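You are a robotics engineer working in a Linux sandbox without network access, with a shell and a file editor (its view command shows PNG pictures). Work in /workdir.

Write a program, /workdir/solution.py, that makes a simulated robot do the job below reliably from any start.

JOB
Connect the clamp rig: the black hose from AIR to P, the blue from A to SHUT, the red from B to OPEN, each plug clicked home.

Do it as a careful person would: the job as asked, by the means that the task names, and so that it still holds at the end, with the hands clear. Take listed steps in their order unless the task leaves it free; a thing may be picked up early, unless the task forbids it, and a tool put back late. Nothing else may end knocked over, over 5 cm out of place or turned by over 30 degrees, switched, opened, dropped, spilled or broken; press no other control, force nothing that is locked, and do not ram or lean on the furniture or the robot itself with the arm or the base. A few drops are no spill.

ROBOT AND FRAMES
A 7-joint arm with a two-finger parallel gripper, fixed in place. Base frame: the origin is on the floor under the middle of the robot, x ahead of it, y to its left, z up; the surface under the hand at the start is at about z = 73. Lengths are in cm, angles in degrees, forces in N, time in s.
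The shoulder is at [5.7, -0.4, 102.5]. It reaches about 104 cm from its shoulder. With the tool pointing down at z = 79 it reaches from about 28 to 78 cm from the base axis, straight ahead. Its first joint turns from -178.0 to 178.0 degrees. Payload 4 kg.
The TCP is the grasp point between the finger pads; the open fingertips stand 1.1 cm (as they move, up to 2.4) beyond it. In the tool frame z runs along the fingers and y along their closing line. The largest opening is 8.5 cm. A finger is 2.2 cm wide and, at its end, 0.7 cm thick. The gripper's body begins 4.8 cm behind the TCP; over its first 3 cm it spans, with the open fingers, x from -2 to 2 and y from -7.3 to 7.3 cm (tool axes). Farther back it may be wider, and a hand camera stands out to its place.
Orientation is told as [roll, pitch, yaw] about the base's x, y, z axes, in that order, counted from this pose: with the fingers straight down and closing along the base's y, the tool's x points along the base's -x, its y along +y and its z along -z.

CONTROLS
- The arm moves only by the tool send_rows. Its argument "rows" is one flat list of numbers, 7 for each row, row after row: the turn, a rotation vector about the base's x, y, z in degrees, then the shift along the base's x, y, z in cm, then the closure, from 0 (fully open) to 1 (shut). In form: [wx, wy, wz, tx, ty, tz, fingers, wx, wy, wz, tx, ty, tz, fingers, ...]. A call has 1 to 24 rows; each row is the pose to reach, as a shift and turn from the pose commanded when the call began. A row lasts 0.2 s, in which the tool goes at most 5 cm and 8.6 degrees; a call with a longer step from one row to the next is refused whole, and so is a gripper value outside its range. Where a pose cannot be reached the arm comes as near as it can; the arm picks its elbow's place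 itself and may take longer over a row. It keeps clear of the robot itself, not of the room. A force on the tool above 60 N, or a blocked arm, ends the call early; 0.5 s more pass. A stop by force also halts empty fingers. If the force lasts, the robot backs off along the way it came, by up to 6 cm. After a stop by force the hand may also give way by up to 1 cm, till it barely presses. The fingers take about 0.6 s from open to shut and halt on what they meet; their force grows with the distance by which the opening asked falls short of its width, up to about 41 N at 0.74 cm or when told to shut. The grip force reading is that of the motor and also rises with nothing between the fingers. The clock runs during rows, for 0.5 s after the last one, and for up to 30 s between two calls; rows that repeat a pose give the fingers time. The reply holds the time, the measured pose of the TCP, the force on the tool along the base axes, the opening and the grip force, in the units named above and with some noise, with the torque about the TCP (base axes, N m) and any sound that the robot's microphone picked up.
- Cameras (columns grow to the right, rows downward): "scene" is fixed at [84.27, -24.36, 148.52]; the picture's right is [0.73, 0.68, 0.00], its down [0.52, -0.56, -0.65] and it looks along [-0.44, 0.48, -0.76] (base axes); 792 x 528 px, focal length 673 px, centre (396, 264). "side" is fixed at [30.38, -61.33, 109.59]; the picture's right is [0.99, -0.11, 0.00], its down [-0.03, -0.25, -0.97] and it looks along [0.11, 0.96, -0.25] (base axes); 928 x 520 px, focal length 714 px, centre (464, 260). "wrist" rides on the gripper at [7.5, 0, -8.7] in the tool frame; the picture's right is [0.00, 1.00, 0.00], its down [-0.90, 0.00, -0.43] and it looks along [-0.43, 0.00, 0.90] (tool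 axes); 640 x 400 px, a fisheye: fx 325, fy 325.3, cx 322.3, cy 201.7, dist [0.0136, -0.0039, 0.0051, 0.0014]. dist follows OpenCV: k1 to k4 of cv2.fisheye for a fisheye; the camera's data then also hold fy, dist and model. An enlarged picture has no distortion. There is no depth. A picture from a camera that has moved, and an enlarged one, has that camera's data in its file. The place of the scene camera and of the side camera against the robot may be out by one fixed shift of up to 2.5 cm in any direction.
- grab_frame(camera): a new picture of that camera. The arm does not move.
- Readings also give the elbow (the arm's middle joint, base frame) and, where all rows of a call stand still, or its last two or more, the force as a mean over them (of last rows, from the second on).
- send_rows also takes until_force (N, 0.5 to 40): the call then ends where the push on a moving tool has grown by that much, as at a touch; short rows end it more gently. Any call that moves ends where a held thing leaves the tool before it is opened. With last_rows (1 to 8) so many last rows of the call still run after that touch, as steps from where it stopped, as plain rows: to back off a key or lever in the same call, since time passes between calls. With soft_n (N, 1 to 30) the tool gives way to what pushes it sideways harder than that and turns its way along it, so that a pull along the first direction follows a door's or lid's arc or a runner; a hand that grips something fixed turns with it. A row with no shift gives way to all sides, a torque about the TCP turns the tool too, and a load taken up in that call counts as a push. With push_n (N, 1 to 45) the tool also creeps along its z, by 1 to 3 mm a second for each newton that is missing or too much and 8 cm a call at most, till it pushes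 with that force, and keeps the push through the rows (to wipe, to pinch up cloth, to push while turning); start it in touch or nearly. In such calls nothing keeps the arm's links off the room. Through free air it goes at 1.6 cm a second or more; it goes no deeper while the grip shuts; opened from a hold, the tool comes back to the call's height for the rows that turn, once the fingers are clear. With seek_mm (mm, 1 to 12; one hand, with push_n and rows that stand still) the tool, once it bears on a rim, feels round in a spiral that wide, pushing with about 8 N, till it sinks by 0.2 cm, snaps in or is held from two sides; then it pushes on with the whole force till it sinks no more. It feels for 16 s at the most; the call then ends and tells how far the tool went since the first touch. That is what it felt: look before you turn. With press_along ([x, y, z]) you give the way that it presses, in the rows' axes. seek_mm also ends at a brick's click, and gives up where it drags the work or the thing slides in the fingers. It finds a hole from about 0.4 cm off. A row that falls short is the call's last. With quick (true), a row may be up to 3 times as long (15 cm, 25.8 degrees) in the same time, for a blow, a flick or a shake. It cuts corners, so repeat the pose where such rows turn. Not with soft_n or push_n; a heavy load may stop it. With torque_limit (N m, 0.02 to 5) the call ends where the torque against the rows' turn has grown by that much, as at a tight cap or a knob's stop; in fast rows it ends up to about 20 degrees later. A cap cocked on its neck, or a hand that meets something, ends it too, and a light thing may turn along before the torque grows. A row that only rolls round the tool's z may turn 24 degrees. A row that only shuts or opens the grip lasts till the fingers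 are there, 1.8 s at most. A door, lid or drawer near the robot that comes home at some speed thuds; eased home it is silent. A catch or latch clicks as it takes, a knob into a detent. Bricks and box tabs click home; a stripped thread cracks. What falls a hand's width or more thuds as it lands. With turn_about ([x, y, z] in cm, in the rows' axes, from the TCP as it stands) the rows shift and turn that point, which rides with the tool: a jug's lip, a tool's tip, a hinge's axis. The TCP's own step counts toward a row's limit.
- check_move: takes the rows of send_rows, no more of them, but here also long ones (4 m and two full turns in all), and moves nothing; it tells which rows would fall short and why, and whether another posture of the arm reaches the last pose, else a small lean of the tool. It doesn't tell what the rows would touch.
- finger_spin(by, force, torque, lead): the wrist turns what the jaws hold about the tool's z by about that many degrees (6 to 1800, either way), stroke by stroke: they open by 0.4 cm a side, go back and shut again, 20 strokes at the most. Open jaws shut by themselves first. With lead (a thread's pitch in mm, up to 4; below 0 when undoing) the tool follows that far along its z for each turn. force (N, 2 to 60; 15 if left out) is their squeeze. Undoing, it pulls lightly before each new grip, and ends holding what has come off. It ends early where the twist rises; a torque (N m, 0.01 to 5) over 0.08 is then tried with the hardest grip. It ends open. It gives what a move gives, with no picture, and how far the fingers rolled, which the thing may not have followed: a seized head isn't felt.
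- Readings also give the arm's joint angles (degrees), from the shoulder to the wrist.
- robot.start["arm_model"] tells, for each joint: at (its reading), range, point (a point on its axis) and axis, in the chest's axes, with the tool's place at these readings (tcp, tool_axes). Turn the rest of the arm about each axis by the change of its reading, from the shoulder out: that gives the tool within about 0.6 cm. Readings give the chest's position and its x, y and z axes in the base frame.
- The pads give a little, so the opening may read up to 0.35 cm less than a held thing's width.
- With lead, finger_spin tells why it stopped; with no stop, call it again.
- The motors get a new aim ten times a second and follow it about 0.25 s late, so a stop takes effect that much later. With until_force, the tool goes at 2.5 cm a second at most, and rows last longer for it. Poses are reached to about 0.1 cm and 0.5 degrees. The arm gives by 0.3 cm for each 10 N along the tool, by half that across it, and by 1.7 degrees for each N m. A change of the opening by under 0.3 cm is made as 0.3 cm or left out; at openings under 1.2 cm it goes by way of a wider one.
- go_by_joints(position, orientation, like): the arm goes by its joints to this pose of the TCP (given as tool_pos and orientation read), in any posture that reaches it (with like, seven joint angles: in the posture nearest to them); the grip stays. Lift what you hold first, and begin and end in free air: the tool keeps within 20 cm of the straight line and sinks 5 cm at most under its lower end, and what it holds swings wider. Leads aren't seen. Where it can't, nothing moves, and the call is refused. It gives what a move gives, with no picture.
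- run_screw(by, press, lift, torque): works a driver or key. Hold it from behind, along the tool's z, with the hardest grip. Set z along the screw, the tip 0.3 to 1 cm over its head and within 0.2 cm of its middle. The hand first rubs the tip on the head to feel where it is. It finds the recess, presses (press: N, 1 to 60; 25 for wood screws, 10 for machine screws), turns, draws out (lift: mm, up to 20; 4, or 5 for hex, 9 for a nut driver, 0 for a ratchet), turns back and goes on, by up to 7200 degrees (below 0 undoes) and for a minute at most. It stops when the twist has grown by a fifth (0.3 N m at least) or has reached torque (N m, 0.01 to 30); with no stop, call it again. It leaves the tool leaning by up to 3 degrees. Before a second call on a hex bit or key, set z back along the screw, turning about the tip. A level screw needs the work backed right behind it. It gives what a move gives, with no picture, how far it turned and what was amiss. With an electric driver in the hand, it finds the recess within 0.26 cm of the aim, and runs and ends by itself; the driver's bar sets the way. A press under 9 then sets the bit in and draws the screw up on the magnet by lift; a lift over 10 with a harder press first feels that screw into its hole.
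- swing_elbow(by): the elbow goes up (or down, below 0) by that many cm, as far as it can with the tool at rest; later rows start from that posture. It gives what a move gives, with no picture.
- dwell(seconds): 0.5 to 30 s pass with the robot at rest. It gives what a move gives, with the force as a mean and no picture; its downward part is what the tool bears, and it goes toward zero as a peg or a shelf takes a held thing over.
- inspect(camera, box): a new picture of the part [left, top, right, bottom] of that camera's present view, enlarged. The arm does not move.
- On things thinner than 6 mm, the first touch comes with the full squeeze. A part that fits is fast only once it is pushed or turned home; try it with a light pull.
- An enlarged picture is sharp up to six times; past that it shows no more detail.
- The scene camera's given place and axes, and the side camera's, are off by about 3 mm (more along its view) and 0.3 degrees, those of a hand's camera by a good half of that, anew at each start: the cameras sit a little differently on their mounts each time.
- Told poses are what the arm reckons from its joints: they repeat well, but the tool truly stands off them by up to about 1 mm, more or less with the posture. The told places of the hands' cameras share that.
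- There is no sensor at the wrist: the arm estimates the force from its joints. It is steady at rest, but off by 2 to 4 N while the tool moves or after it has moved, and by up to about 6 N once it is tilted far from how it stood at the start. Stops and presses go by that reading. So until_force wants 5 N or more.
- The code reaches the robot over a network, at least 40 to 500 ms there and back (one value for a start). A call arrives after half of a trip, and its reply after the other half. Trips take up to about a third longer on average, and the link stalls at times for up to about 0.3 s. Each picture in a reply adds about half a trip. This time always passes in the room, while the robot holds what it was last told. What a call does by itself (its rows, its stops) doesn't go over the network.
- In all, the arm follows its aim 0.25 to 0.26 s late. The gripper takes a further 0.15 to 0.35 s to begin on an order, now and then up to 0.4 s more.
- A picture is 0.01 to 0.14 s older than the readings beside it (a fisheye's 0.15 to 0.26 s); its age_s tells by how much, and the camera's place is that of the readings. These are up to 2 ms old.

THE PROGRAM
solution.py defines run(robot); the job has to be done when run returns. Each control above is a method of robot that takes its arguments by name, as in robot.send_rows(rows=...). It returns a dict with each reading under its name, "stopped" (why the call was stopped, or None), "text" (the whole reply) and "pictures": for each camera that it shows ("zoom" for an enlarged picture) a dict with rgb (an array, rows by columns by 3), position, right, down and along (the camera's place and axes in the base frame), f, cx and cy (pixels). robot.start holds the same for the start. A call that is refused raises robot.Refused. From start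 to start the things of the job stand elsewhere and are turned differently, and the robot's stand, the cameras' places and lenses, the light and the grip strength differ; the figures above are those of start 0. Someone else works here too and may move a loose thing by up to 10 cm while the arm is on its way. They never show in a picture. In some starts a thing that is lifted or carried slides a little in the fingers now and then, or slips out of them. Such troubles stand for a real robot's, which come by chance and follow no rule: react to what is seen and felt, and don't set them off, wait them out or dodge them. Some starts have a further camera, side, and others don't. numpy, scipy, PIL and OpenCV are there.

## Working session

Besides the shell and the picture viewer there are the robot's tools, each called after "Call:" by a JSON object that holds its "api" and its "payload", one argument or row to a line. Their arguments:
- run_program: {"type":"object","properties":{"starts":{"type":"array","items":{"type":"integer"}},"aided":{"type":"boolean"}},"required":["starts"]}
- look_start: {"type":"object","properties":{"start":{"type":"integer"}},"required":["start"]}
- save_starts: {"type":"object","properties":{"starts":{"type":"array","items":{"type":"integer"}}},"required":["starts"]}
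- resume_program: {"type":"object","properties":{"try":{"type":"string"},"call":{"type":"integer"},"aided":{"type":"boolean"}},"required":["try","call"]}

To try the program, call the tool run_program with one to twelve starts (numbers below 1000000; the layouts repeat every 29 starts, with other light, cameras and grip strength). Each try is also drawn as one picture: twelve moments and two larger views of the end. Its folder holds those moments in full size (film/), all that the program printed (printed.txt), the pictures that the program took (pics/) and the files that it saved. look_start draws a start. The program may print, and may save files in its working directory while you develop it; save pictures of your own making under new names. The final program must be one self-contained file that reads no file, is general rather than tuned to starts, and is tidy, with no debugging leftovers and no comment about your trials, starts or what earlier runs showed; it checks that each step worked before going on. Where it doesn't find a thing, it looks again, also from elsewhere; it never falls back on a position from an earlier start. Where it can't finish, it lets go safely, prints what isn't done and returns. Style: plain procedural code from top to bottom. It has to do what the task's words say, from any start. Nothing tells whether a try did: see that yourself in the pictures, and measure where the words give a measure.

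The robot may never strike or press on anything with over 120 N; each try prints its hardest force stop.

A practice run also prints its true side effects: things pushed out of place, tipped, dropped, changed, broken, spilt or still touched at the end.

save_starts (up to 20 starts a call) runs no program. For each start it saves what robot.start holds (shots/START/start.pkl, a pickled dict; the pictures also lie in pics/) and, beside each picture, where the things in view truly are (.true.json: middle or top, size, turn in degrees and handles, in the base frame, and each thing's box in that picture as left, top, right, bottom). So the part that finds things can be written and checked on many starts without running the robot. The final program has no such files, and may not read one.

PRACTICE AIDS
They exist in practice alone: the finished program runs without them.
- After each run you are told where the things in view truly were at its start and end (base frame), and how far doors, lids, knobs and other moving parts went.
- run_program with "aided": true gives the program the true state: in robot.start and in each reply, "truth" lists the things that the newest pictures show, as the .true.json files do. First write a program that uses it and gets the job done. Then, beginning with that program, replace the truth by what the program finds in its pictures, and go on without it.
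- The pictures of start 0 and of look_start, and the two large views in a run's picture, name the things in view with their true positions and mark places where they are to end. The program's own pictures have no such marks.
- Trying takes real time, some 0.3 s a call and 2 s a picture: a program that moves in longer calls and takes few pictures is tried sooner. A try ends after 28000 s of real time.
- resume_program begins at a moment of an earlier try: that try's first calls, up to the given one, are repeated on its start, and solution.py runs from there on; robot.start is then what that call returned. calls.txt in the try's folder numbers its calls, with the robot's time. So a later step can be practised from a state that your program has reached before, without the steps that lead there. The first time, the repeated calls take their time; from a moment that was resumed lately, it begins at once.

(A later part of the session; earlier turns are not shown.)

```bash
cd /workdir; cat src/c_plan.py src/d_motion.py
```

```text
# ---------------------------------------------------------------- poses and paths

def twist(axes):
    """The yaw that the tool would have if it were tilted to point straight down."""
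    x, z = axes[..., 0], axes[..., 2]
    return bearing((z - UP) * x[..., 2:] / (z[..., 2:] - 1) - x)


def upright_tool(yaw):
    forward = -heading(yaw)
    return np.stack([forward, np.cross(-UP, forward), -UP + 0 * forward], -1)


def winding(pose):
    """How far the last joint is turned from its upper limit, which lies at about 0."""
    return (bearing(pose[0] - SHOULDER) - twist(pose[1])) % 360


def within_reach(position, nearest, farthest):
    """The position, drawn in or out to this range of distances from the arm's first axis."""
    radius = span(position, SHOULDER)[..., None]
    return position + heading(bearing(position - SHOULDER)) * (radius.clip(nearest, farthest) - radius)


def blend(pose, other, part):
    """The poses that lie this part of the way from one to the other."""
    return pose[0] + part * (other[0] - pose[0]), turn(part * turn_between(pose[1], other[1])) @ pose[1]


def along(poses):
    """The poses with others in between."""
    return [blend(a, b, part) for a, b in zip(poses, poses[1:]) for part in (0, 0.35, 0.7)] + poses[-1:]


def orbit(pivot, start, end, arc, spin):
    """Upright poses from the start pose to the end position that go round the pivot by arc and turn by spin."""
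    poses = []
    for part in np.linspace(0, 1, 2 + int(max(abs(arc) / 30, abs(spin) / 60)))[1:]:
        radius = span(start[0], pivot) * (1 - part) + span(end, pivot) * part
        position = pivot + radius * heading(bearing(start[0] - pivot) + part * arc)
        poses.append((at_height(position, start[0][2] * (1 - part) + end[2] * part),
                      upright_tool(twist(start[1]) + part * spin)))
    return poses


def holding(plug, side, hold):
    """The tool's pose when it has the plug as in hold and leans off the plug's axis towards side."""
    def frame(axis, towards):
        towards = unit(towards - dot(towards, axis) * axis)
        return np.stack(np.broadcast_arrays(axis, towards, np.cross(axis, towards)), -1)

    axes = frame(plug[1], side) @ np.swapaxes(frame(hold[1], np.cross([0, 1.0, 0], hold[1])), -1, -2)
    return plug[0] - (axes @ hold[0][..., None])[..., 0], axes


def pad_hold(pitch, depth):
    """A plug in the tool's frame, at this pitch to the fingers and so deep inside the pads' corner."""
    sin, cos = np.sin(np.radians(pitch)), np.cos(np.radians(pitch))
    axis, side = np.array([sin, 0, cos]), np.array([cos, 0, -sin])
    return PAD_CORNER + depth * side + min(depth * sin / cos - min(0.6, depth / sin / cos / 2), 0.5) * axis, axis


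def seated_plug(rig, socket):
    return on_rig(rig, SOCKETS[socket]) + PLUG_FRONT * UP, -UP


def seated_ends(cell, socket):
    """The other end of the hose that belongs in this socket, in a list that is empty until that end is home."""
    return [seated_plug(cell["rig"], PARTNERS[socket])] if PARTNERS[socket] in cell["seated"] else []


def over_socket(top, height, lean, hold):
    """The tool's pose with the plug upright and its tip this high over a socket's top."""
    return holding((top + (PLUG_TIP + height) * UP, -UP), heading(lean), hold)


def way_in(pose, axis):
    """The poses by which the empty hand comes down to this one at a plug: high and upright, near, there."""
    steep, closing = max(-axis[2], 0), pose[1][..., 1]
    back = unit((1 - steep) * (UP - dot(UP, closing) * closing) - steep * pose[1][..., 2])
    near = pose[0] + 6.5 * back, pose[1]
    high = within_reach(at_height(near[0] + 5 * back, HIGH_Z), 30, 58)
    return [(high, upright_tool(twist(pose[1]))), near, pose]


# ---------------------------------------------------------------- what is in the way

def arch(plug, other):
    """Points on the hose between two plugs."""
    t = np.linspace(0, 1, 40)[:, None]
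    a, b = plug[0] + PLUG_REAR * plug[1], other[0] + PLUG_REAR * other[1]
    spread = 2.5 * heading(bearing(b - a))
    for pull in np.arange(4, 30):
        c, d = a - pull * plug[1] - spread, b - pull * other[1] + spread
        points = (1 - t) ** 3 * a + 3 * t * (1 - t) ** 2 * c + 3 * t ** 2 * (1 - t) * d + t ** 3 * b
        if np.linalg.norm(np.diff(points, axis=0), axis=1).sum() > HOSE_LENGTH:
            break
    return points


def balls(points, radius):
    return np.column_stack([points, np.full(len(points), radius)])


def plug_balls(plug):
    return balls(plug[0] + np.array([-1.6, -0.8, 0, 0.8])[:, None] * plug[1], 0.72)


def obstacles(rig, seated, socket=None):
    """Balls (x, y, z, radius) for what is hard, less the given socket, and for the hoses that are in place."""
    tops = [(x, y, top) for x0, x1, y0, y1, top in BLOCKS
            for x in np.linspace(x0, x1, int(x1 - x0) + 2) for y in np.linspace(y0, y1, int(y1 - y0) + 2)]
    hard = [balls(on_rig(rig, tops), 0.0)]
    hard += [balls(on_rig(rig, [top]) - 0.7 * UP, 0.8) for name, top in SOCKETS.items() if name != socket]
    hard += [plug_balls(seated_plug(rig, name)) for name in seated if name != socket]
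    soft = [np.zeros((1, 4))]
    soft += [balls(arch(seated_plug(rig, a), seated_plug(rig, b)), 0.3) for _, a, b in HOSES if {a, b} <= seated]
    return np.vstack(hard), np.vstack(soft)


def floor_under(rig, points, blocks=()):
    """The height of the table, the rig's plate or one of these blocks under the points."""
    x, y, _ = np.moveaxis((points - rig[:3]) @ turn(rig[3] * UP), -1, 0)
    heights = [top * (x > x0 - 0.3) * (x < x1 + 0.3) * (y > y0 - 0.3) * (y < y1 + 0.3)
               for x0, x1, y0, y1, top in [PLATE, *blocks]]
    return rig[2] + np.max(heights, 0)


def hand_boxes():
    """The hand, its fingers GAP apart, as boxes of (x, |y|, z) ranges."""
    fingers = np.array(FINGER_BOXES) + np.array([0, 0, 1, 1, 0, 0]) * GAP / 2
    return np.vstack([fingers, BODY_BOXES]).reshape(-1, 3, 2).astype(np.float32)


def clearance(pose, things):
    """The least gap between the hand and the balls; it is below zero where they overlap."""
    x, y, z = np.moveaxis((things[:, :3] - pose[0][..., None, :]) @ pose[1], -1, 0).astype(np.float32)
    y, least = abs(y), np.inf
    for (x0, x1), (y0, y1), (z0, z1) in hand_boxes():
        sideways = np.maximum(y0 - y, y - y1) if y0 else y - y1
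        outside = np.maximum(np.maximum(x0 - x, x - x1), np.maximum(z0 - z, z - z1))
        least = np.minimum(least, np.maximum(outside, sideways))
    return np.min(least - things[:, 3], -1)


# ---------------------------------------------------------------- choosing a grasp

def reach_cost(pose, wall):
    """0 where the arm takes the pose with ease, and 20 or more where it cannot or would meet the wall."""
    wrist = pose[0] - WRIST_TO_TCP * pose[1][..., 2]
    line, length = unit(wrist - SHOULDER), np.linalg.norm(wrist - SHOULDER, axis=-1, keepdims=True)
    foot = (UPPER_ARM ** 2 - FOREARM ** 2 + length ** 2) / (2 * length)
    radius = np.sqrt(np.maximum(UPPER_ARM ** 2 - foot ** 2, 0))
    upward = unit(UP - dot(UP, line) * line)
    bend, farthest = 180, np.maximum(pose[0] @ wall[0], wrist @ wall[0])
    for swivel in (-40, -20, 0, 20, 40):
        out = np.cos(np.radians(swivel)) * upward + np.sin(np.radians(swivel)) * np.cross(line, upward)
        elbow = SHOULDER + foot * line + radius * out
        bend = np.minimum(bend, angle_between(wrist - elbow, pose[1][..., 2]) + 0.15 * abs(swivel))
        farthest = np.maximum(farthest, elbow @ wall[0])
    return (np.interp(length[..., 0], [25, 26, 33, 67, 72, 73], [22, 2, 0, 0, 1, 21])
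            + np.interp(bend, [105, 116, 122], [0, 1.5, 21.5])
            + np.interp(wall[1] - farthest, [9, 12, 17], [22, 3, 0]))


def path_cost(cell, poses, hard, soft):
    """How hard the poses are to reach, and how near they bring the hand to things."""
    corners = np.array([(x, sign * y, z) for xs, ys, zs in hand_boxes()
                        for x in xs for y in ys for z in zs for sign in (-1, 1)])
    worst = 0
    for pose in poses:
        points = pose[0][..., None, :] + corners @ np.swapaxes(pose[1], -1, -2)
        height = points[..., 2] - floor_under(cell["rig"], points)
        tips, rest = height[..., :32].min(-1), height[..., 32:].min(-1)
        gap = np.minimum(clearance(pose, hard), rest - 0.4)
        worst = np.maximum(worst, np.stack([
            reach_cost(pose, cell["wall"]), 20 * ramp(tips, 0.05, -0.3),
            np.interp(gap, [-0.2, 0.3, 1.3], [22.5, 2.5, 0]),
            np.interp(clearance(pose, soft), [-1.5, 0, 1.5], [12, 3, 0])]))
    return worst.sum(0)


def footprint_cost(views, pose):
    """How much hose the pictures show where the fingertips would come down."""
    spots = np.array([(x, sign * (GAP / 2 + y), 2.3) for x in (-1, -0.5) for y in (-0.1, 0.4, 0.8) for sign in (-1, 1)])
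    points = pose[0][..., None, :] + spots @ np.swapaxes(pose[1], -1, -2)
    seen = [sample(view, view["red"] + view["blue"] + ramp(view["black"], 0.5, 0.9), points) for view in views]
    return 10 * np.min(seen, 0).mean(-1) if views else 0


def cover_cost(views, colour, plug):
    """How much the pictures show of another hose lying across the plug."""
    points = plug[0] + np.linspace(PLUG_REAR, PLUG_TIP, 10)[:, None] * plug[1] + BODY_SIDE[2] * UP
    seen = [sum(sample(view, view[other], points) for other in {"red", "blue"} - {colour}).mean() for view in views]
    return 12 * min(seen, default=0)


def take_costs(cell, colour, plug, others, holds, views):
    """The sides from which the hand may come at a plug, and the cost of each for each hold."""
    hard, soft = obstacles(cell["rig"], cell["seated"])
    hard = np.vstack([hard] + [plug_balls(other) for other in others])
    standing = plug[1][2] < -0.5
    if standing:
        soft = np.vstack([soft] + [balls(arch(plug, other), -0.5) for other in others])
    sides = heading(BEARINGS)[:, :2] @ np.array(across(plug[1]))
    sides = sides[sides[:, 2] > -0.65]
    costs = []
    for hold in holds:
        pose = holding(plug, sides, hold)
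        cost = path_cost(cell, along(way_in(pose, plug[1])), hard, soft)
        costs.append(cost if standing else cost + footprint_cost(views, pose) + 2 * (1 - sides[:, 2]))
    return sides, np.array(costs) + cover_cost(views, colour, plug)


def push_cost(cell, socket, hold, leans, heights):
    """The cost of bringing a plug, held so, down into the socket with the hand leaning towards these bearings."""
    hard, soft = obstacles(cell["rig"], cell["seated"], socket)
    plug = seated_plug(cell["rig"], socket)
    soft = np.vstack([soft] + [balls(arch(plug, other), -0.5) for other in seated_ends(cell, socket)])
    pose = holding(plug, heading(leans), hold)
    above = [(pose[0] + height * UP, pose[1]) for height in heights]
    return path_cost(cell, along(way_in(pose, -UP))[1:] + above, hard, soft)


def standing_plug(rig, socket, direction):
    """How a hose's free end stands on this side of the socket that holds its other end."""
    spot = on_rig(rig, SOCKETS[socket]) + LOOP_WIDTH * heading(direction)
    return at_height(spot, floor_under(rig, spot, BLOCKS) + PLUG_TIP), unit(-UP - 0.15 * heading(direction))


def landing_costs(cell, socket):
    """For each bearing from a socket, how hard its hose would be to finish if the free end came to stand about there."""
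    plugs = [standing_plug(cell["rig"], socket, direction) for direction in BEARINGS[::2]]
    options = grasp_options(dict(cell, seated=cell["seated"] | {socket}), PARTNERS[socket], plugs, [])
    costs = [min([option["cost"] for option in options if option["plug"] is plug], default=TOO_COSTLY)
             + 3 * (plug[0][2] > TABLE_Z + 5) for plug in plugs]
    return np.interp(BEARINGS, BEARINGS[::2], ndimage.gaussian_filter1d(costs, 0.9, mode="wrap"), period=360)


def tether_arc(cell, socket, plug):
    """The way round its seated end, as a signed angle, by which a hose's free end best gets to its socket."""
    rig = cell["rig"]
    pivot, end = on_rig(rig, SOCKETS[PARTNERS[socket]]), at_height(on_rig(rig, SOCKETS[socket]), TETHER_Z)
    start, soft = (at_height(plug[0], TETHER_Z), TOOL_DOWN), obstacles(rig, cell["seated"])[1]

    def cost(arc):
        gap = min(span(position, soft).min() for position, _ in orbit(pivot, start, end, arc, 0))
        return abs(arc) / 100 + 2 * ramp(gap, 5, 1)

    arc = (bearing(end - pivot) - bearing(plug[0] - pivot)) % 360
    return min(arc, arc - 360, key=cost)


def grasp_options(cell, socket, plugs, views):
    """Ways to take one of the free plugs and push it into the socket."""
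    top, anchors = on_rig(cell["rig"], SOCKETS[socket]), seated_ends(cell, socket)
    chord = bearing(on_rig(cell["rig"], SOCKETS[PARTNERS[socket]]) - top)
    shapes = [(pitch, depth) for pitch in (21, 27, 33, 39, 45, 51, 57, 63) for depth in (0.5, 0.8)]
    holds, typical = [pad_hold(*shape) for shape in shapes], pad_hold(39, 0.5)
    heights = [3, 8] if anchors or not cell["seated"] else [8, 18, CARRY_Z - top[2] - 2]
    pushes = np.array([push_cost(cell, socket, hold, BEARINGS, heights) + abs(pitch - 40) / 20 + 2 * (0.8 - depth)
                       for hold, (pitch, depth) in zip(holds, shapes)])
    landings = None if anchors else landing_costs(cell, socket)
    options = []
    for plug in plugs:
        others = anchors or [other for other in plugs if other is not plug]
        sides, takes = take_costs(cell, COLOURS[socket], plug, others, holds, views)
        costs = takes[:, :, None] + pushes[:, None]
        taking = holding(plug, sides, typical)
        winds = winding(taking)[:, None] + 0 * BEARINGS
        spins = twist(over_socket(top, 0, BEARINGS, typical)[1]) - twist(taking[1])[:, None]
        apart = others[0][0] - plug[0] if others else across(plug[1])[0]
        bends = np.degrees(np.arctan2(np.cross(sides, plug[1]) @ apart, sides @ apart))[:, None] % 360
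        if anchors:
            arc, skews = tether_arc(cell, socket, plug), bends - (chord - BEARINGS) % 360
            spins = arc + skews + wrap(spins - arc - skews)
            winds = (winds - spins / 2) % 360 + spins / 2
            beyond = np.maximum(abs(winds - 180), abs(winds - spins - 180)) - 175
            costs += np.interp(beyond, [0, 35, 45], [0, 1.5, 20]) + ((arc - skews) / 200) ** 2 + (skews / 130) ** 2
        else:
            arc = 0
            costs += np.interp(BEARINGS + bends + LOOP_CURL, BEARINGS, landings - landings.min(), period=360)
        for i, j in zip(*np.nonzero(costs.min(0) < TOO_COSTLY)):
            k = costs[:, i, j].argmin()
            options.append({"cost": costs[k, i, j], "plug": plug, "others": others, "side": sides[i],
                            "hold": holds[k], "lean": BEARINGS[j], "wind": winds[i, j], "spin": spins[i, j],
                            "arc": arc})
    return options


def shifting_options(cell, socket, plugs, views):
    """Ways to take one of the free plugs, also off centre or by its hose, only to set it down elsewhere."""
    shapes = [(pitch, depth, 0, aside) for pitch in (10, 20, 35, 50, 65, 80) for depth in (0.5, 0.8)
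              for aside in (0, -0.45, 0.45)]
    shapes += [(pitch, 0.5, back, aside) for pitch, back in ((35, 3.2), (80, 4.0)) for aside in (0, -0.85, 0.85)]
    holds = [(centre + back * axis + [0, aside, 0], axis)
             for pitch, depth, back, aside in shapes for centre, axis in [pad_hold(pitch, depth)]]
    options = []
    for plug in plugs:
        others = seated_ends(cell, socket) + [other for other in plugs if other is not plug]
        sides, costs = take_costs(cell, COLOURS[socket], plug, others, holds, views)
        costs += min(span(resting_place(cell, plug, others), plug[0]), 12) / 2 - 3
        options += [{"cost": cost + shapes[k][2] + abs(shapes[k][3]), "plug": plug, "others": others,
                     "side": sides[i], "hold": holds[k], "lean": np.nan}
                    for (k, i), cost in np.ndenumerate(costs) if cost < 20]
    return options


def wary_cost(cell, option):
    """An option's cost, raised for what it shares with those that have failed."""
    cost = option["cost"]
    for failed in cell["failed"]:
        same_plug = np.linalg.norm(option["plug"][0] - failed["plug"][0]) < 2
        same_grasp = same_plug and angle_between(option["side"], failed["side"]) < 25
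        same_lean = abs(wrap(option["lean"] - failed["lean"])) < 15
        cost += 1.5 * same_grasp + 1.5 * same_lean + 4 * (same_grasp and same_lean)
    return cost


def fetch_path(option):
    """The poses from high over a plug down to its grasp."""
    return way_in(holding(option["plug"], option["side"], option["hold"]), option["plug"][1])


def delivery_path(cell, socket, option):
    """The poses from an upright one over the place where a plug was taken to its hovering over the socket."""
    high, near, _ = fetch_path(option)
    hover = over_socket(on_rig(cell["rig"], SOCKETS[socket]), HOVER, option["lean"], option["hold"])
    for pivot, _ in seated_ends(cell, socket):
        lifted, end = (at_height(near[0], TETHER_Z), high[1]), at_height(hover[0], TETHER_Z)
        arc = option["arc"] + wrap(bearing(end - pivot) - bearing(lifted[0] - pivot) - option["arc"])
        spin = option["spin"] + wrap(twist(hover[1]) - twist(high[1]) - option["spin"])
        return [lifted] + orbit(pivot, lifted, end, arc, spin) + [hover]
    stage = within_reach(at_height(high[0], CARRY_Z), 42, 50), upright_tool(twist(hover[1]))
    return [stage, (at_height(hover[0], CARRY_Z if cell["seated"] else HIGH_Z), hover[1]), hover]


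def resting_place(cell, plug, others):
    """A place on the table beside the plug, in easy reach and clear of the rig, the wall and the other plugs."""
    steps = np.arange(-30, 31.0)
    spots = at_height(plug[0], TABLE_Z) + lattice(steps, steps, [0]).reshape(-1, 3)
    lacks = [abs(span(spots, SHOULDER) - 51) - 5, 22 - span(spots, cell["rig"]),
             spots @ cell["wall"][0] + 22 - cell["wall"][1]]
    lacks += [6 - span(spots, centre + ahead * axis) for centre, axis in [plug, *others] for ahead in range(-8, 9, 4)]
    return spots[np.argmin(span(spots, plug[0]) + 4 * np.maximum(lacks, 0).sum(0))]

# ---------------------------------------------------------------- moving and looking

def new_cell(robot):
    """What the program knows: the robot's last reply, its hand camera, the rig and the plugs that are home."""
    cell = {"robot": robot, "reply": robot.start, "closure": 0.0, "lens_shift": 0.0,
            "rig": None, "wall": (UP, np.inf), "seated": set(), "popped": False, "failed": []}
    position, axes = tool_pose(cell)
    cell["lens"] = view_of(robot.start["pictures"]["wrist"], 30)
    cell["mount"] = (cell["lens"]["eye"] - position) @ axes, cell["lens"]["axes"] @ axes
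    return cell


def tool_pose(cell):
    axes = Rotation.from_euler("xyz", cell["reply"]["orientation"], degrees=True).as_matrix()
    return np.array(cell["reply"]["tool_pos"], float), axes @ TOOL_DOWN


def rows_from(start, poses, closure):
    rows, last = [], np.zeros(3)
    for position, axes in poses:
        short = turn_between(start[1], axes)
        last = min(short, short - 360 * unit(short), key=lambda vector: np.linalg.norm(vector - last))
        rows += [*last, *(position - start[0]), closure]
    return [float(value) for value in rows]


def note(cell, reply):
    """Keep the robot's reply, and whether a plug that the fingers do not hold was heard to pop out."""
    cell["reply"] = reply
    cell["popped"] |= "pop" in reply.get("heard", "") and not has_plug(cell)


def move(cell, poses, step=4.0, rest=1, **limits):
    """Take the tool through the poses in rows of at most this length.  True if nothing stopped it."""
    path = [tool_pose(cell)]
    for pose in poses:
        last = path[-1]
        count = 1 + int(max(np.linalg.norm(pose[0] - last[0]) / step,
                            np.linalg.norm(turn_between(last[1], pose[1])) / min(8.0, 3 * step)))
        path += [blend(last, pose, (k + 1) / count) for k in range(count)]
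    path += path[-1:] * rest
    for k in range(0, len(path) - 1, 22):
        rows = rows_from(path[k], path[k + 1:k + 23], cell["closure"])
        note(cell, cell["robot"].send_rows(rows=rows, **limits))
        if cell["reply"]["stopped"] or "out of reach" in cell["reply"]["text"]:
            return False
    return True


def shift(cell, vector, **options):
    position, axes = tool_pose(cell)
    return move(cell, [(position + vector, axes)], **options)


def set_opening(cell, opening):
    cell["closure"] = 1 - opening / FULL_OPENING
    move(cell, [], rest=3)


def has_something(cell):
    return cell["closure"] == 1 and cell["reply"]["width"] > 0.2


def has_plug(cell):
    return has_something(cell) and abs(cell["reply"]["width"] - 2 * BODY_SIDE[2]) < 0.2


def in_reach(cell, poses):
    return "every row is in reach" in cell["robot"].check_move(rows=rows_from(tool_pose(cell), poses, 0.0))["text"]


def by_joints(cell, pose, wind):
    """Go by the joints to an upright pose, with the elbow up and the last joint wound as told.  True if it did."""
    angles = Rotation.from_matrix(pose[1] @ TOOL_DOWN).as_euler("xyz", degrees=True)
    like = np.array([bearing(pose[0] - SHOULDER), 20, 0, 80, 0, 80, np.clip(180 - wind, -175, 175)])
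    try:
        note(cell, cell["robot"].go_by_joints(position=pose[0].tolist(), orientation=angles.tolist(),
                                              like=like.tolist()))
    except cell["robot"].Refused:
        return False
    return not cell["reply"]["stopped"]


def rise(cell):
    """Draw the hand back and up, till it is upright and over everything."""
    pose = tool_pose(cell)
    if pose[0][2] < HIGH_Z - 1 or pose[1][2, 2] > -0.99:
        high, near, _ = way_in(pose, -UP)
        if pose[0][2] < TETHER_Z and not move(cell, [near], step=2.0, rest=0):
            shift(cell, 5 * UP, step=2.0)
        if not move(cell, [high]):
            by_joints(cell, high, winding(high))


def travel(cell, pose, wind):
    """Go over everything to a high and upright pose.  True if the tool got there."""
    rise(cell)
    if by_joints(cell, pose, wind):
        return True
    start = tool_pose(cell)
    arc = wrap(bearing(pose[0] - SHOULDER) - bearing(start[0] - SHOULDER))
    return move(cell, orbit(SHOULDER, start, pose[0], arc, arc)) and by_joints(cell, pose, wind)


def look(cell, target, radius):
    """A view by the hand's camera, enlarged to show this radius round the target."""
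    (position, axes), (place, aim) = tool_pose(cell), cell["mount"]
    lens = dict(cell["lens"], eye=position + axes @ place, axes=aim @ axes.T)
    distance, size = np.linalg.norm(target - lens["eye"]), np.array(lens["rgb"].shape[1::-1])
    half = max(int(lens["focal"][0] * np.arctan(radius / distance)), 54)
    if 2 * half < size[1]:
        middle = project(lens, target).clip(half, size - half).astype(int)
        box = [*(middle - half).tolist(), *(middle + half).tolist()]
        view = view_of(cell["robot"].inspect(camera="wrist", box=box)["pictures"]["zoom"], distance)
    else:
        view = view_of(cell["robot"].grab_frame(camera="wrist")["pictures"]["wrist"], distance)
    axes = view["axes"].T @ aim
    view["tool"] = view["eye"] - axes @ place, axes
    view["eye"] = view["eye"] + cell["lens_shift"] * axes[:, 2]
    return view


def survey(cell, middle, target, radius, aside):
    """Views of the target from three places high over middle, the outer two this far to either side."""
    out, (normal, distance) = bearing(middle - SHOULDER), cell["wall"]
    places = [within_reach(at_height(middle + ahead * heading(out) + left * heading(out + 90), HIGH_Z), 30, 62)
              for ahead, left in ((0, -aside), (0.55 * aside, 0), (0, aside))]
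    if span(places[2], tool_pose(cell)[0]) < span(places[0], tool_pose(cell)[0]):
        places.reverse()
    views = []
    for place in places:
        pose = place - max(place @ normal + 16 - distance, 0) * normal, upright_tool(out - 180)
        if views:
            move(cell, [pose], rest=2)
        else:
            travel(cell, pose, winding(pose))
            set_opening(cell, FULL_OPENING)
        views.append(look(cell, target, radius))
    return views
```

```bash
cd /workdir; cat src/e_job.py src/z_dev.py
```

```text
# ---------------------------------------------------------------- finding things

def rig_guesses(cell):
    """Places where the rig may be: where it was, then where the cameras show it with the arm here and there."""
    if cell["rig"] is not None:
        yield cell["rig"]
    for direction in (0, -45, 45, -90, 90):
        under = at_height(tool_pose(cell)[0], TABLE_Z)
        for camera in ("scene", "wrist"):
            picture = cell["robot"].grab_frame(camera=camera)["pictures"][camera]
            view = view_of(picture, 0.85 * np.linalg.norm(picture["position"] - under))
            rig, mark = search_rig([view], SHOULDER, 75)
            if mark > RIG_MARK and 25 < span(rig, SHOULDER) < 80:
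                yield rig
        travel(cell, (at_height(SHOULDER + 32 * heading(direction), HIGH_Z), upright_tool(direction - 180)), 180)


def check_rig(cell):
    """Find the rig and see that the seated plugs are still there.  False if there is no rig."""
    for guess in rig_guesses(cell):
        middle = at_height(guess[:3], TABLE_Z + 5)
        views = survey(cell, middle, middle, 13, 16)
        rig, mark = search_rig(views, middle, 12)
        if mark < RIG_MARK:
            continue
        if cell["rig"] is None or span(rig, cell["rig"]) > 0.6 or abs(wrap(rig[3] - cell["rig"][3])) > 3:
            rig = fit_rig(views, np.array([rig[0], rig[1], TABLE_Z, rig[3]]))
            cell["lens_shift"] += rig[2] - TABLE_Z
            for view in views:
                view["eye"] -= (rig[2] - TABLE_Z) * UP
            cell["rig"] = np.array([rig[0], rig[1], TABLE_Z, rig[3]])
        doubtful = {socket for socket in cell["seated"] if not shows_seated(cell, views, socket)}
        if doubtful:
            views = survey(cell, middle - 5 * heading(bearing(middle - SHOULDER)), middle, 13, 23)
            cell["seated"] -= {socket for socket in doubtful if not shows_seated(cell, views, socket)}
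        cell["popped"] = False
        return True
    return False


def shows_seated(cell, views, socket):
    """Whether the views show the right plug home in the socket.  After a pop, less doubt is allowed."""
    offset, mark = fit_seated(views, COLOURS[socket], seated_plug(cell["rig"], socket))
    return mark > SEATED_MARK and np.hypot(*offset[:2]) < 0.4 and offset[2] < (0.17 if cell["popped"] else 0.45)


def scene_view(cell):
    """The fixed camera's first picture, with the camera shifted till the rig shows where it is."""
    picture = cell["robot"].start["pictures"]["scene"]
    view = view_of(picture, np.linalg.norm(picture["position"] - cell["rig"][:3]))
    seen, mark = search_rig([view], cell["rig"], 6)
    if mark > RIG_MARK and np.linalg.norm((cell["rig"] - seen)[:3]) < 4:
        view["eye"] += (cell["rig"] - seen)[:3]
    return view


def plug_guesses(cell, colour, known):
    """Places where a free plug may be: by its hose's seated end, where wide pictures show the like, on the rig."""
    middle, reach = (at_height(known[0][0], TABLE_Z + 3), HOSE_LENGTH) if known else (cell["rig"][:3] + 3 * UP, 64)
    if known:
        yield middle
    views, tried = survey(cell, middle, middle, 90, 14), []
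    for plug in guess_plugs(views, colour, middle, reach, 2.5):
        place = plug[0]
        if len(tried) < 3 and 20 < span(place, SHOULDER) < 80 and all(span(place, old) > 8 for old in tried):
            if span(place, cell["rig"]) > 18:
                wall = find_wall(views + [scene_view(cell)], place, bearing(place - cell["rig"][:3]))
                cell["wall"] = wall or cell["wall"]
            tried.append(place)
            yield place
    yield from middle + 9 * heading(np.arange(0, 360, 90) + 25 * len(cell["failed"]))


def find_free_plugs(cell, socket):
    """The free plugs of the hose that belongs in this socket, and the views that show them."""
    middle, colour, known = cell["rig"][:3], COLOURS[socket], seated_ends(cell, socket)
    for place in plug_guesses(cell, colour, known):
        if span(place, middle) < 18:
            views = survey(cell, place, place, 11, 22)
        else:
            views = survey(cell, place + 10 * heading(bearing(middle - place)), place, 11, 14)
        if plugs := find_plugs(views, colour, place, 12, known):
            return plugs, views
    return [], []


# ---------------------------------------------------------------- handling a plug

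def take(cell, colour, option):
    """From high over a plug, go down, close on it and lift it a little.  True if the fingers have it."""
    plug, (_, near, _) = option["plug"], fetch_path(option)
    set_opening(cell, GAP)
    if not move(cell, [near], step=3.0, rest=2):
        return False
    (centre, _), mark = refit_plug(look(cell, plug[0], 4), colour, plug)
    if mark < NEAR_MARK:
        return False
    pose = holding((centre, plug[1]), option["side"], option["hold"])
    if not move(cell, [blend(tool_pose(cell), pose, 0.8)], step=0.5, rest=0, until_force=12):
        return False
    if not move(cell, [pose], step=0.2, until_force=8):
        if np.linalg.norm(tool_pose(cell)[0] - pose[0]) > 0.5:
            return False
        shift(cell, 0.15 * UP)
    set_opening(cell, 0)
    return has_something(cell) and move(cell, [(pose[0] + 1.5 * UP, pose[1]), near], step=1.5, rest=0)


def let_go(cell):
    set_opening(cell, GAP)
    rise(cell)


def put_down(cell, socket, option):
    """Set the plug down, if the fingers hold it, where it is easy to take again; then let go."""
    position, axes = tool_pose(cell)
    if has_something(cell):
        if anchors := seated_ends(cell, socket):
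            costs = landing_costs(cell, PARTNERS[socket]) + abs(wrap(BEARINGS - bearing(position - anchors[0][0]))) / 60
            spot = standing_plug(cell["rig"], PARTNERS[socket], BEARINGS[costs.argmin()])[0] - PLUG_TIP * UP
            lifted, upright = at_height(position, TETHER_Z), upright_tool(twist(axes))
            move(cell, [(lifted, axes), (lifted, upright), (at_height(spot, TETHER_Z), upright)], step=2.0)
        else:
            spot = resting_place(cell, option["plug"], option["others"])
            if span(spot, position) > 16 or position[2] > TABLE_Z + 12:
                pose = at_height(spot, CARRY_Z), fetch_path(option)[0][1]
                move(cell, [(at_height(position, CARRY_Z), axes)], step=3.0)
                travel(cell, pose, winding(pose))
            else:
                move(cell, [(at_height(position + spot - option["plug"][0], position[2]), axes)], step=1.5)
        (position, axes), (centre, axis) = tool_pose(cell), option["hold"]
        lowest = position[2] + axes[2] @ centre + min(PLUG_TIP * axes[2] @ axis, -BODY_SIDE[2])
        shift(cell, (spot[2] + 3.5 - lowest) * UP, step=2.0)
        shift(cell, -3.2 * UP, step=0.4, until_force=6)
    let_go(cell)


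def relocate(cell, socket, plugs, views):
    """Take a plug, or its hose, in whatever way the hand can, and set it down in a better place."""
    options = shifting_options(cell, socket, plugs, views)
    if options:
        option = min(options, key=lambda option: wary_cost(cell, option))
        high = fetch_path(option)[0]
        if not (travel(cell, high, winding(high)) and take(cell, COLOURS[socket], option)):
            cell["failed"].append(option)
        put_down(cell, socket, option)


def look_at_hold(cell, colour, hold):
    """How the plug now sits in the fingers, or None if it does not."""
    position, axes = tool_pose(cell)
    hold, mark = fit_held(look(cell, position + axes @ (hold[0] + 0.3 * hold[1]), 3), colour, hold)
    return hold if mark > HELD_MARK and has_plug(cell) else None


def easiest_lean(cell, socket, hold, lean):
    """The lean near the planned one that best suits the way in which the plug is held, or None."""
    changes = np.arange(-30, 31, 5.0)
    costs = push_cost(cell, socket, hold, lean + changes, [3]) + abs(changes) / 5
    return lean + changes[costs.argmin()] if costs.min() < TOO_COSTLY else None


def push_home(cell, mouth):
    """Push the plug in from where its tip is at the socket's mouth.  True if it clicks."""
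    resting = cell["reply"]["force"][2]
    move(cell, [(mouth[0] - 0.8 * UP, mouth[1])], step=0.25, rest=0, until_force=10)
    for _ in range(12):
        push, depth = cell["reply"]["force"][2] - resting, mouth[0][2] - tool_pose(cell)[0][2]
        if "snap" in cell["reply"]["text"]:
            shift(cell, max(push - 3, 0) / 25 * UP)
            return True
        if push > (28 if depth > 0.5 else 12) or not has_plug(cell):
            break
        shift(cell, -0.3 * UP, rest=0)
    return False


def line_up(cell, socket, hold, lean):
    """Bring the plug upright over the socket, looking from two heights.  Gives the socket's top and the hold."""
    top = on_rig(cell["rig"], SOCKETS[socket])
    camera_over_tip = PLUG_TIP + (hold[0] - cell["mount"][0]) @ hold[1]
    height = max(1.1, 4.2 - camera_over_tip)
    if not move(cell, [over_socket(top, height + 4.4, lean, hold)], step=1.2, rest=3):
        return None, None
    upper = look(cell, top, 2.5)
    for _ in range(3):
        aim = over_socket(top, height, lean, hold)
        move(cell, [aim], step=1.0, rest=3)
        top, mark = fit_socket([upper, look(cell, top, 2.5)], top)
        hold = look_at_hold(cell, COLOURS[socket], hold)
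        if hold is None or mark < SOCKET_MARK:
            return None, None
        better = over_socket(top, height, lean, hold)
        if np.linalg.norm(better[0] - aim[0]) < 0.6 and np.linalg.norm(turn_between(aim[1], better[1])) < 4:
            break
    return top, hold


def seat(cell, socket, hold, lean):
    """From over the socket, push the plug home; if it meets the rim, aim nearer or farther.  True if it clicks."""
    for aside in (0, 0.2, -0.2, 0.4, -0.4):
        hold = look_at_hold(cell, COLOURS[socket], hold)
        if hold is None or (lean := easiest_lean(cell, socket, hold, lean)) is None:
            return False
        top, hold = line_up(cell, socket, hold, lean)
        if top is None:
            return False
        top = top + aside * heading(lean)
        move(cell, [over_socket(top, 0.6, lean, hold)], step=0.6, rest=2)
        if push_home(cell, over_socket(top, 0, lean, hold)):
            return True
        shift(cell, 5 * UP, step=0.6, rest=2)
    return False


def get_ready(cell, socket, option):
    """Go high over the plug.  True if the arm can reach all that the option asks for."""
    (high, near, grasp), delivery = fetch_path(option), delivery_path(cell, socket, option)
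    delivery.append((delivery[-1][0] - (HOVER + 1.5) * UP, delivery[-1][1]))
    if seated_ends(cell, socket):
        return travel(cell, high, option["wind"]) and in_reach(cell, [near, grasp, near] + delivery)
    return (travel(cell, delivery[0], winding(delivery[0])) and in_reach(cell, delivery[1:])
            and travel(cell, high, option["wind"]) and in_reach(cell, [near, grasp]))


def deliver(cell, socket, option):
    """Carry the plug that was just taken till it hovers over the socket.  True if it got there."""
    lifted, *way, hover = delivery_path(cell, socket, option)
    if seated_ends(cell, socket):
        way.insert(0, lifted)
    elif not (move(cell, fetch_path(option)[:1], step=3.0) and by_joints(cell, lifted, winding(lifted))):
        return False
    return has_plug(cell) and move(cell, way, step=3.5) and move(cell, [hover], step=2.0, rest=3)


def connect(cell, socket):
    """One try at getting a free plug of the right hose home in the socket."""
    plugs, views = find_free_plugs(cell, socket)
    options = grasp_options(cell, socket, plugs, views)
    while options:
        option = min(options, key=lambda option: wary_cost(cell, option))
        if wary_cost(cell, option) > TOO_COSTLY:
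            break
        cell["failed"].append(option)
        if get_ready(cell, socket, option):
            if (take(cell, COLOURS[socket], option) and deliver(cell, socket, option)
                    and seat(cell, socket, option["hold"], option["lean"])):
                cell["seated"].add(socket)
                cell["failed"].clear()
                let_go(cell)
            else:
                put_down(cell, socket, option)
            return
    cell["failed"] = [option for option in cell["failed"] if np.isnan(option["lean"])]
    relocate(cell, socket, plugs, views)


# ---------------------------------------------------------------- the job

def run(robot):
    cell = new_cell(robot)
    tries = dict.fromkeys(COLOURS, 0)
    try:
        while check_rig(cell):
            left = [socket for socket in COLOURS if socket not in cell["seated"]]
            if not left or tries[left[0]] == MOST_TRIES:
                break
            tries[left[0]] += 1
            connect(cell, left[0])
    except robot.Refused as refusal:
        print(f"The robot refused a call: {refusal}")
        let_go(cell)
    shift(cell, 8 * UP)
    missing = [f"{colour} plug in {socket}" for socket, colour in COLOURS.items() if socket not in cell["seated"]]
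    print("Not done: " + ", ".join(missing) if missing else "All six plugs are clicked home.")


# ================= DEV LOGGING (not in the final program)
import time as _time
np.set_printoptions(suppress=True, linewidth=200)
_D = {"calls": 0, "pics": 0, "t": 0, "truth": {}, "all": {}, "cell": None, "cpu": _time.process_time()}
def _desc(pl):
    c, a = pl; return f"{(c+0.25*a).round(2)} y{wrap(bearing(a)-90):.0f} t{angle_between(a,-UP):.0f}"
import pickle as _pickle
def _log(*a):
    with open("log.txt", "a") as f: print(f"[{_D['calls']} p{_D['pics']} {_D['t']:.0f}s]", *a, file=f)
def _case(kind, views, **kw):
    cell = _D["cell"]
    with open("cases.pkl", "ab") as f:
        _pickle.dump(dict(kw, kind=kind, views=[(v["k"], v["scale"], v["eye"].copy(), v["tool"]) for v in views], rig=cell["rig"], seated=set(cell["seated"]), truth=list(_D["all"].values())), f)
def _true(colour, near):
    ts = [t for t in _D["truth"].get("list", []) if t["name"] == colour + " plug"]
    if not ts: return ""
    t = min(ts, key=lambda t: np.linalg.norm(np.array(t["centre"]) - near))
    return f"| true {t['centre']} y{t.get('yaw')} t{t.get('tilt')}"
class _Proxy:
    def __init__(self, robot): self._r = robot; self.start = robot.start; self.Refused = robot.Refused
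    def __getattr__(self, name):
        def call(**kw):
            try: r = getattr(self._r, name)(**kw)
            except self.Refused as e: _log("REFUSED", name, str(e)[:200], kw if name == "go_by_joints" else ""); raise
            _D["calls"] += 1; _D["pics"] += len(r.get("pictures") or {})
            _D["t"] = r.get("time_s", _D["t"])
            if r.get("truth") and r.get("pictures"): _D["truth"]["list"] = r["truth"]; _D["all"][_D["pics"] % 3] = r["truth"]
            if name == "check_move" and "every row is in reach" not in r["text"]: _log("CHECK", r["text"][:260].replace("\n", " "))
            elif name == "go_by_joints":
                if r["stopped"] or abs(np.array(r["joint angles"]) - kw["like"])[[0, 2, 4, 6]].max() > 20: _log("JOINTS", r["stopped"], r["joint angles"], np.rint(kw["like"]))
            elif name == "send_rows" and (r["stopped"] or "out of reach" in r["text"]):
                _log("STOP", (r["stopped"] or "out of reach")[:90], r["tool_pos"], r["force"], r["joint angles"])
            if r.get("heard") and r["heard"] != "snap": _log("HEARD", r["heard"])
            return r
        return call
def _wrap(name, after):
    f = globals()[name]
    def g(*a, **k):
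        r = f(*a, **k); after(r, *a, **k); return r
    globals()[name] = g
def _hold(h): return f"{h[0].round(2)} a{np.degrees(np.arctan2(h[1][0],h[1][2])):.1f} s{np.degrees(h[1][1]):.1f}"
def _loc(p):
    rig = _D["cell"]["rig"]; return ((p - rig[:3]) @ turn(rig[3] * UP)).round(1)
def _q(cell): return f"q{np.rint(cell['reply']['joint angles']).astype(int)}"
_marks = []
_wrap("look", lambda r, *a: r.update(k=_D["pics"]))
_wrap("guess_plugs", lambda r, v, colour, middle, reach, height, *a: _case("wide", v, colour=colour, middle=middle) if reach > 20 else None)
_wrap("new_cell", lambda r, *a: _D.update(cell=r))
_wrap("fit_plug", lambda r, *a: (_marks.append(round(float(r[1]), 2)), _D.update(fit=r)))
_wrap("refit_plug", lambda r, v, colour, plug: (_marks.append((round(float(r[1]), 2), round(float(np.linalg.norm(r[0][0] - plug[0])), 2))), _case("near", [v], colour=colour, plug=plug, found=r)))
_wrap("find_wall", lambda r, *a: _log("wall", r and (round(float(bearing(r[0]))), round(float(r[1]), 1))))
_wrap("search_rig", lambda r, v, *a: _D.update(rigmark=(r[0].round(2), round(float(r[1]), 2))))
_wrap("fit_rig", lambda r, *a: _log("fit_rig", r.round(2), [(t["centre"], t["yaw"]) for t in _D["truth"].get("list", []) if "rig" in t["name"]]))
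_seen = []
_f0 = shows_seated
def shows_seated(cell, views, socket):
    colour, expected = COLOURS[socket], seated_plug(cell["rig"], socket)
    _case("seated", views, socket=socket); r = _f0(cell, views, socket); off, mark = _D["seat"]
    _seen.append(f"{socket} {mark:.1f} z{off[2]:.2f} xy{np.hypot(*off[:2]):.2f}{'' if r else ' NO'};"); return r
_wrap("fit_seated", lambda r, *a: _D.update(seat=r))
def _rig(r, cell): _log("check_rig", _D.get("rigmark"), *sorted(_seen)); _seen.clear()
_wrap("check_rig", _rig)
def _found(r, views, colour, *a):
    _case("find", views, colour=colour, args=a, found=r)
    _log("find", colour, sorted(_marks[-12:])[::-1][:6], *[f"\n      {_desc(p)} loc{_loc(p[0])} {_true(colour, p[0])}" for p in r]); _marks.clear()
_wrap("find_plugs", _found)
def _take(r, cell, colour, o):
    rig = cell["rig"]
    _log("take", r, f"cost {o['cost']:.1f} {_hold(o['hold'])} side{(o['side'] @ turn(rig[3]*UP)).round(1)} L{wrap(o['lean']-rig[3]):.0f} w{o.get('wind',0):.0f} spin{o.get('spin',0):.0f} arc{o.get('arc',0):.0f}",
         "near", _marks[-1:], "width", cell["reply"]["width"], cell["reply"]["finger_force"], _q(cell), _true(colour, o["plug"][0])); _marks.clear()
_wrap("take", _take)
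def _held(r, view, colour, e):
    _case("held", [view], colour=colour, expected=e, found=r)
    p, R = view["tool"]; q = (p + R @ r[0][0], R @ r[0][1]); _log("  held", _hold(r[0]), f"m{r[1]:.1f}", _desc(q), _true(colour, q[0]))
_wrap("fit_held", _held)
_wrap("fit_socket", lambda r, v, top: _case("socket", v, top=top, found=r) or _log("  socket", r[0].round(2), (r[0] - top).round(2), "loc", ((r[0] - _D["cell"]["rig"][:3]) @ turn(_D["cell"]["rig"][3] * UP)).round(2), f"m{r[1]:.2f}"))
_f1 = push_home
def push_home(cell, mouth):
    tr = []; f = globals()["move"]
    def m(c, *a, **k):
        r = f(c, *a, **k); tr.append((round(float(mouth[0][2] - c["reply"]["tool_pos"][2]), 2), c["reply"]["force"][2])); return r
    f0 = cell["reply"]["force"]; globals()["move"] = m; r = _f1(cell, mouth); globals()["move"] = f
    _log("  push", r, f0, tr, cell["reply"]["force"], _q(cell)); return r
_wrap("easiest_lean", lambda r, c, s, h, lean, *a: _log("  line_up", r, "from", lean) if r != lean else None)
_wrap("put_down", lambda r, *a: _log("put_down"))
_wrap("relocate", lambda r, *a: _log("relocate"))
_wrap("connect", lambda r, cell, socket, *a: _log("== connect", socket, socket in cell["seated"], f"cpu {_time.process_time()-_D['cpu']:.0f}"))
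_run = run
def run(robot):
    p = _Proxy(robot)
    if robot.start["time_s"] > 0:
        a = p.grab_frame(camera="scene"); b = p.grab_frame(camera="wrist")
        p.start = dict(p.dwell(seconds=0.5), pictures={"scene": a["pictures"]["scene"], "wrist": b["pictures"]["wrist"]})
        _wrap("new_cell", lambda r, *a: r.update(seated=set(COLOURS)))
    _run(p)
```

```bash
cd /workdir; cat dev.py; cat t39.py; cat t40.py; cat par.sh lg.sh; ls runs | tail -60 | tr '\n' ' '
```

```text
import numpy as np,cv2,json,glob,os,sys,time,pickle
from mont import mont
np.set_printoptions(suppress=True,linewidth=160)
src=''.join(open(f).read() for f in sorted(glob.glob('/workdir/src/[a-y]_*.py')))
exec(compile(src,'src','exec'))
import geo
def pic(run,n):
    f=glob.glob(f'/workdir/runs/{run}*/pics/{n:03d}_*.png')[0]; return geo.load(f)
def overlay(p,items,crop=None,up=1):
    v=view_of(p,30); im=cv2.cvtColor(p['rgb'],cv2.COLOR_RGB2BGR)
    im=cv2.resize(im,None,fx=up,fy=up,interpolation=cv2.INTER_CUBIC); allp=[]
    for model,c,a in items:
        uv=(project(v,edge_points(v,model,c,a)[0])+0.5)*up-0.5; allp.append(uv)
        for q in uv: cv2.circle(im,tuple(np.clip(np.rint(q*4),-9999,99999).astype(int).tolist()),4,(0,255,0),-1,cv2.LINE_AA,2)
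    if crop and allp:
        m=np.vstack(allp); m=((m.min(0)+m.max(0))/2).astype(int); im=cv2.getRectSubPix(im,(crop,crop),(float(m[0]),float(m[1])))
    return im
def desc(pl):
    c,a=pl; return f"{(c+0.25*a).round(2)} yaw {wrap(bearing(a)-90):.1f} tilt {angle_between(a,-UP):.1f}"
_s0=pickle.load(open('/workdir/shots/0/start.pkl','rb'))
_R0=Rotation.from_euler('xyz',_s0['orientation'],degrees=True).as_matrix()@TOOL_DOWN
_v0=view_of(_s0['pictures']['wrist'],30); MOUNT=(_R0.T@(_v0['eye']-_s0['tool_pos']),_v0['axes']@_R0)
def tview(p,d=13.5):
    v=view_of(p,d); R=v['axes'].T@MOUNT[1]; v['tool']=(v['eye']-R@MOUNT[0],R); return v
def rundir(run): return sorted(glob.glob(f'/workdir/runs/{run}*'))[0]
def pfile(run,k): return [f for f in sorted(glob.glob(rundir(run)+'/pics/*.png'),key=lambda f:int(f.split('/')[-1].split('_')[0])) if '/000_' not in f][k-1]
def pk(run,k): return geo.load(pfile(run,k))

def cases(pattern,kind):
    for d in sorted(glob.glob(f'/workdir/runs/{pattern}')):
        if not os.path.exists(d+'/cases.pkl'): continue
        f=open(d+'/cases.pkl','rb'); run=d.split('/')[-1]
        while True:
            try: c=pickle.load(f)
            except EOFError: break
            if c['kind']==kind: c['run']=run; yield c
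def rundir(run): return f'/workdir/runs/{run}' if os.path.isdir(f'/workdir/runs/{run}') else sorted(glob.glob(f'/workdir/runs/{run}*'))[0]
def cviews(c):
    out=[]
    for k,scale,eye,tool in c['views']:
        p=pk(c['run'],k); v=view_of(p,p['f']/scale); v['eye']=eye; v['tool']=tool; v['k']=k; out.append(v)
    return out
def ctruth(c,colour):
    ts={}
    for l in c['truth']:
        for t in l:
            if t['name']==colour+' plug' and all(np.linalg.norm(np.array(t['centre'])-k)>0.5 for k in ts): ts[tuple(t['centre'])]=t
    return list(ts.values())
from dev import *
import re
def arm_points(pose, swivel):
    wrist = pose[0] - WRIST_TO_TCP * pose[1][..., 2]
    line, length = unit(wrist - SHOULDER), np.linalg.norm(wrist - SHOULDER, axis=-1, keepdims=True)
    foot = (UPPER_ARM ** 2 - FOREARM ** 2 + length ** 2) / (2 * length)
    radius = np.sqrt(np.maximum(UPPER_ARM ** 2 - foot ** 2, 0))
    upward = unit(UP - dot(UP, line) * line)
    out = np.cos(np.radians(swivel)) * upward + np.sin(np.radians(swivel)) * np.cross(line, upward)
    return SHOULDER + foot * line + radius * out, wrist
def delta(pose,sw=0):
    e,w=arm_points(pose,sw); f=(w-e)@pose[1]
    return wrap(np.degrees(np.arctan2(f[1],-f[0]))-winding(pose))
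rows=[]
for d in sorted(glob.glob('runs/01[569]_*')+glob.glob('runs/021_*')):
    if not os.path.exists(d+'/log.txt'): continue
    rig=None; cur=None; q=None
    for l in open(d+'/log.txt'):
        m=re.search(r'fit_rig \[(.*?)\]',l)
        if m: rig=np.array(m[1].split(),float); rig[2]=73
        m=re.search(r'take True cost (\S+) \[(.*?)\] a(\S+) .* L(\S+) w(\S+) spin(\S+) arc(\S+) .* q\[(.*?)\]',l)
        if m and m[4]!='nan': cur=m; q=None
        m=re.search(r'push .* q\[(.*?)\]',l) or (re.search(r'STOP out of reach.*\[(.*?)\]$',l))
        if m and q is None: q=np.array(m[1].replace(',',' ').split(),float)
        m=re.search(r'== connect (\w+) (\w+)',l)
        if m and cur and q is not None and cur[7]!='0':
            a=np.radians(float(cur[3])); hold=(np.array(cur[2].split(),float),np.array([np.sin(a),0,np.cos(a)]))
            pose=over_socket(on_rig(rig,SOCKETS[m[1]]),0,float(cur[4])+rig[3],hold); w,sp=float(cur[5]),float(cur[6])
            q0=np.array(cur[8].split(),float)
            up=180-(w-sp); up=up+wrap(180-winding(pose)-up)
            rows.append((abs(up-delta(pose)),f"{d[5:]:14s}{m[1]:5s}{m[2]:6s} start up{180-w:5.0f} real{q0[6]:5.0f} q2{q0[1]:4.0f} | end up{up:5.0f} pred{up-delta(pose):5.0f} real{q[6]:5.0f}  q {q.astype(int)}"))
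        if m: cur=None
rows.sort(reverse=True); print(len(rows)); print('\n'.join(r[1] for r in rows[:32]))
from dev import *
import dev
pat=sys.argv[1]; part=int(sys.argv[2])
def fs(views, prior, k, kz):
    def score(tops, gap):
        edges=np.mean([edge_score(view, SOCKET_EDGES, tops, UP + 0 * tops, gap) for view in views], 0)
        return edges - (tops - prior) ** 2 @ [k, k, kz]
    steps = np.arange(-0.6, 0.61, 0.08)
    tops = prior + lattice(steps, steps, steps[2:-2]).reshape(-1, 3)
    top = tops[np.argmax(score(tops, 0.06))]
    for gap in (0.04, 0.02):
        shift, mark = maximise(lambda x: score(top + x, gap), [2 * gap] * 3, 7, 120)
        top = top + shift
    return top, mark
out=[]
for n,d in enumerate(sorted(glob.glob('runs/'+pat))):
    if n%2!=part: continue
    run=d.split('/')[-1]
    seated=[t for c in cases(run,'seated') for l in c['truth'] for t in l if 'plug' in t['name'] and t.get('tilt',0)<3 and 80.0<t['centre'][2]<80.8]
    held={c['views'][0][0]:c for c in cases(run,'held')}
    for c in cases(run,'socket'):
        ts=[t['centre'] for t in seated if span(np.array(t['centre']),c['top'])<1.5]
        if not ts: continue
        true=np.median(ts,0); true[2]=79.0 if true[2]<80.4 else 79.6
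        h=held.get(c['views'][-1][0]) or held[c['views'][-1][0]+1]; p,R=h['views'][0][3]; hold=h['found'][0]; q=p+R@(hold[0]+0.25*hold[1])
        cand=[np.array(t['centre']) for l in h['truth'] for t in l if t['name']==h['colour']+' plug']; tq=min(cand,key=lambda t:np.linalg.norm(t-q))
        if np.linalg.norm(q-tq)>0.8: continue
        prior=min(on_rig(c['rig'],list(SOCKETS.values())),key=lambda t:np.linalg.norm(t-true)); vs=cviews(c)
        sight=unit(at_height(true-c['views'][-1][2],0)); row=[np.degrees(np.arctan2(hold[1][0],hold[1][2]))]
        for est in [prior,c['found'][0]]+[fs(vs,prior,*k)[0] for k in ((0.1,0.1),(0.2,0.2),(0.2,0.6),(0.4,0.4),(0.4,1.0),(0.8,0.8))]:
            e=(est-true)-(q-tq); row+=[e@sight,e@np.cross(UP,sight),e[2]]
        print(run,c['views'][-1][0],*np.round(row,3))
#!/bin/bash
export OMP_NUM_THREADS=1 OPENBLAS_NUM_THREADS=1
s=$1; p=$2; shift 2
python3 $s "$p" 0 "$@" > tmp/o1 2>&1 & python3 $s "$p" 1 "$@" > tmp/o2 2>&1; wait; cat tmp/o1 tmp/o2 | sort
#!/bin/bash
# lg.sh RUNPATTERN : only the unusual lines
for d in /workdir/runs/$1; do echo "## $(basename $d) $(tail -1 $d/log.txt | cut -c1-200)"; grep -E "STOP|REFUSED|HEARD|take False|push False|connect .* False|relocate|put_down| NO;|wall None|line_up None|CHECK" $d/log.txt | cut -c1-${2:-200}; done
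004_start0 005_start0 006_start0 007_start0 008_start0 009_start0 010_start0 011_start0 012_start0 013_start0 013_start1 014_start1 014_start15 015_start1 015_start17 015_start2 015_start22 015_start28 015_start6 016_start10 016_start11 016_start12 016_start13 016_start17 016_start22 016_start3 016_start4 016_start5 016_start7 016_start8 016_start9 017_start17 018_start17 019_start14 019_start16 019_start17 019_start18 019_start19 019_start20 019_start21 019_start23 019_start24 019_start25 019_start26 019_start27 020_start24 021_start100 021_start101 021_start102 021_start103 021_start104 021_start105 021_start106 021_start107 021_start108 021_start109 021_start110 021_start19 022_start100 023_start105 
```

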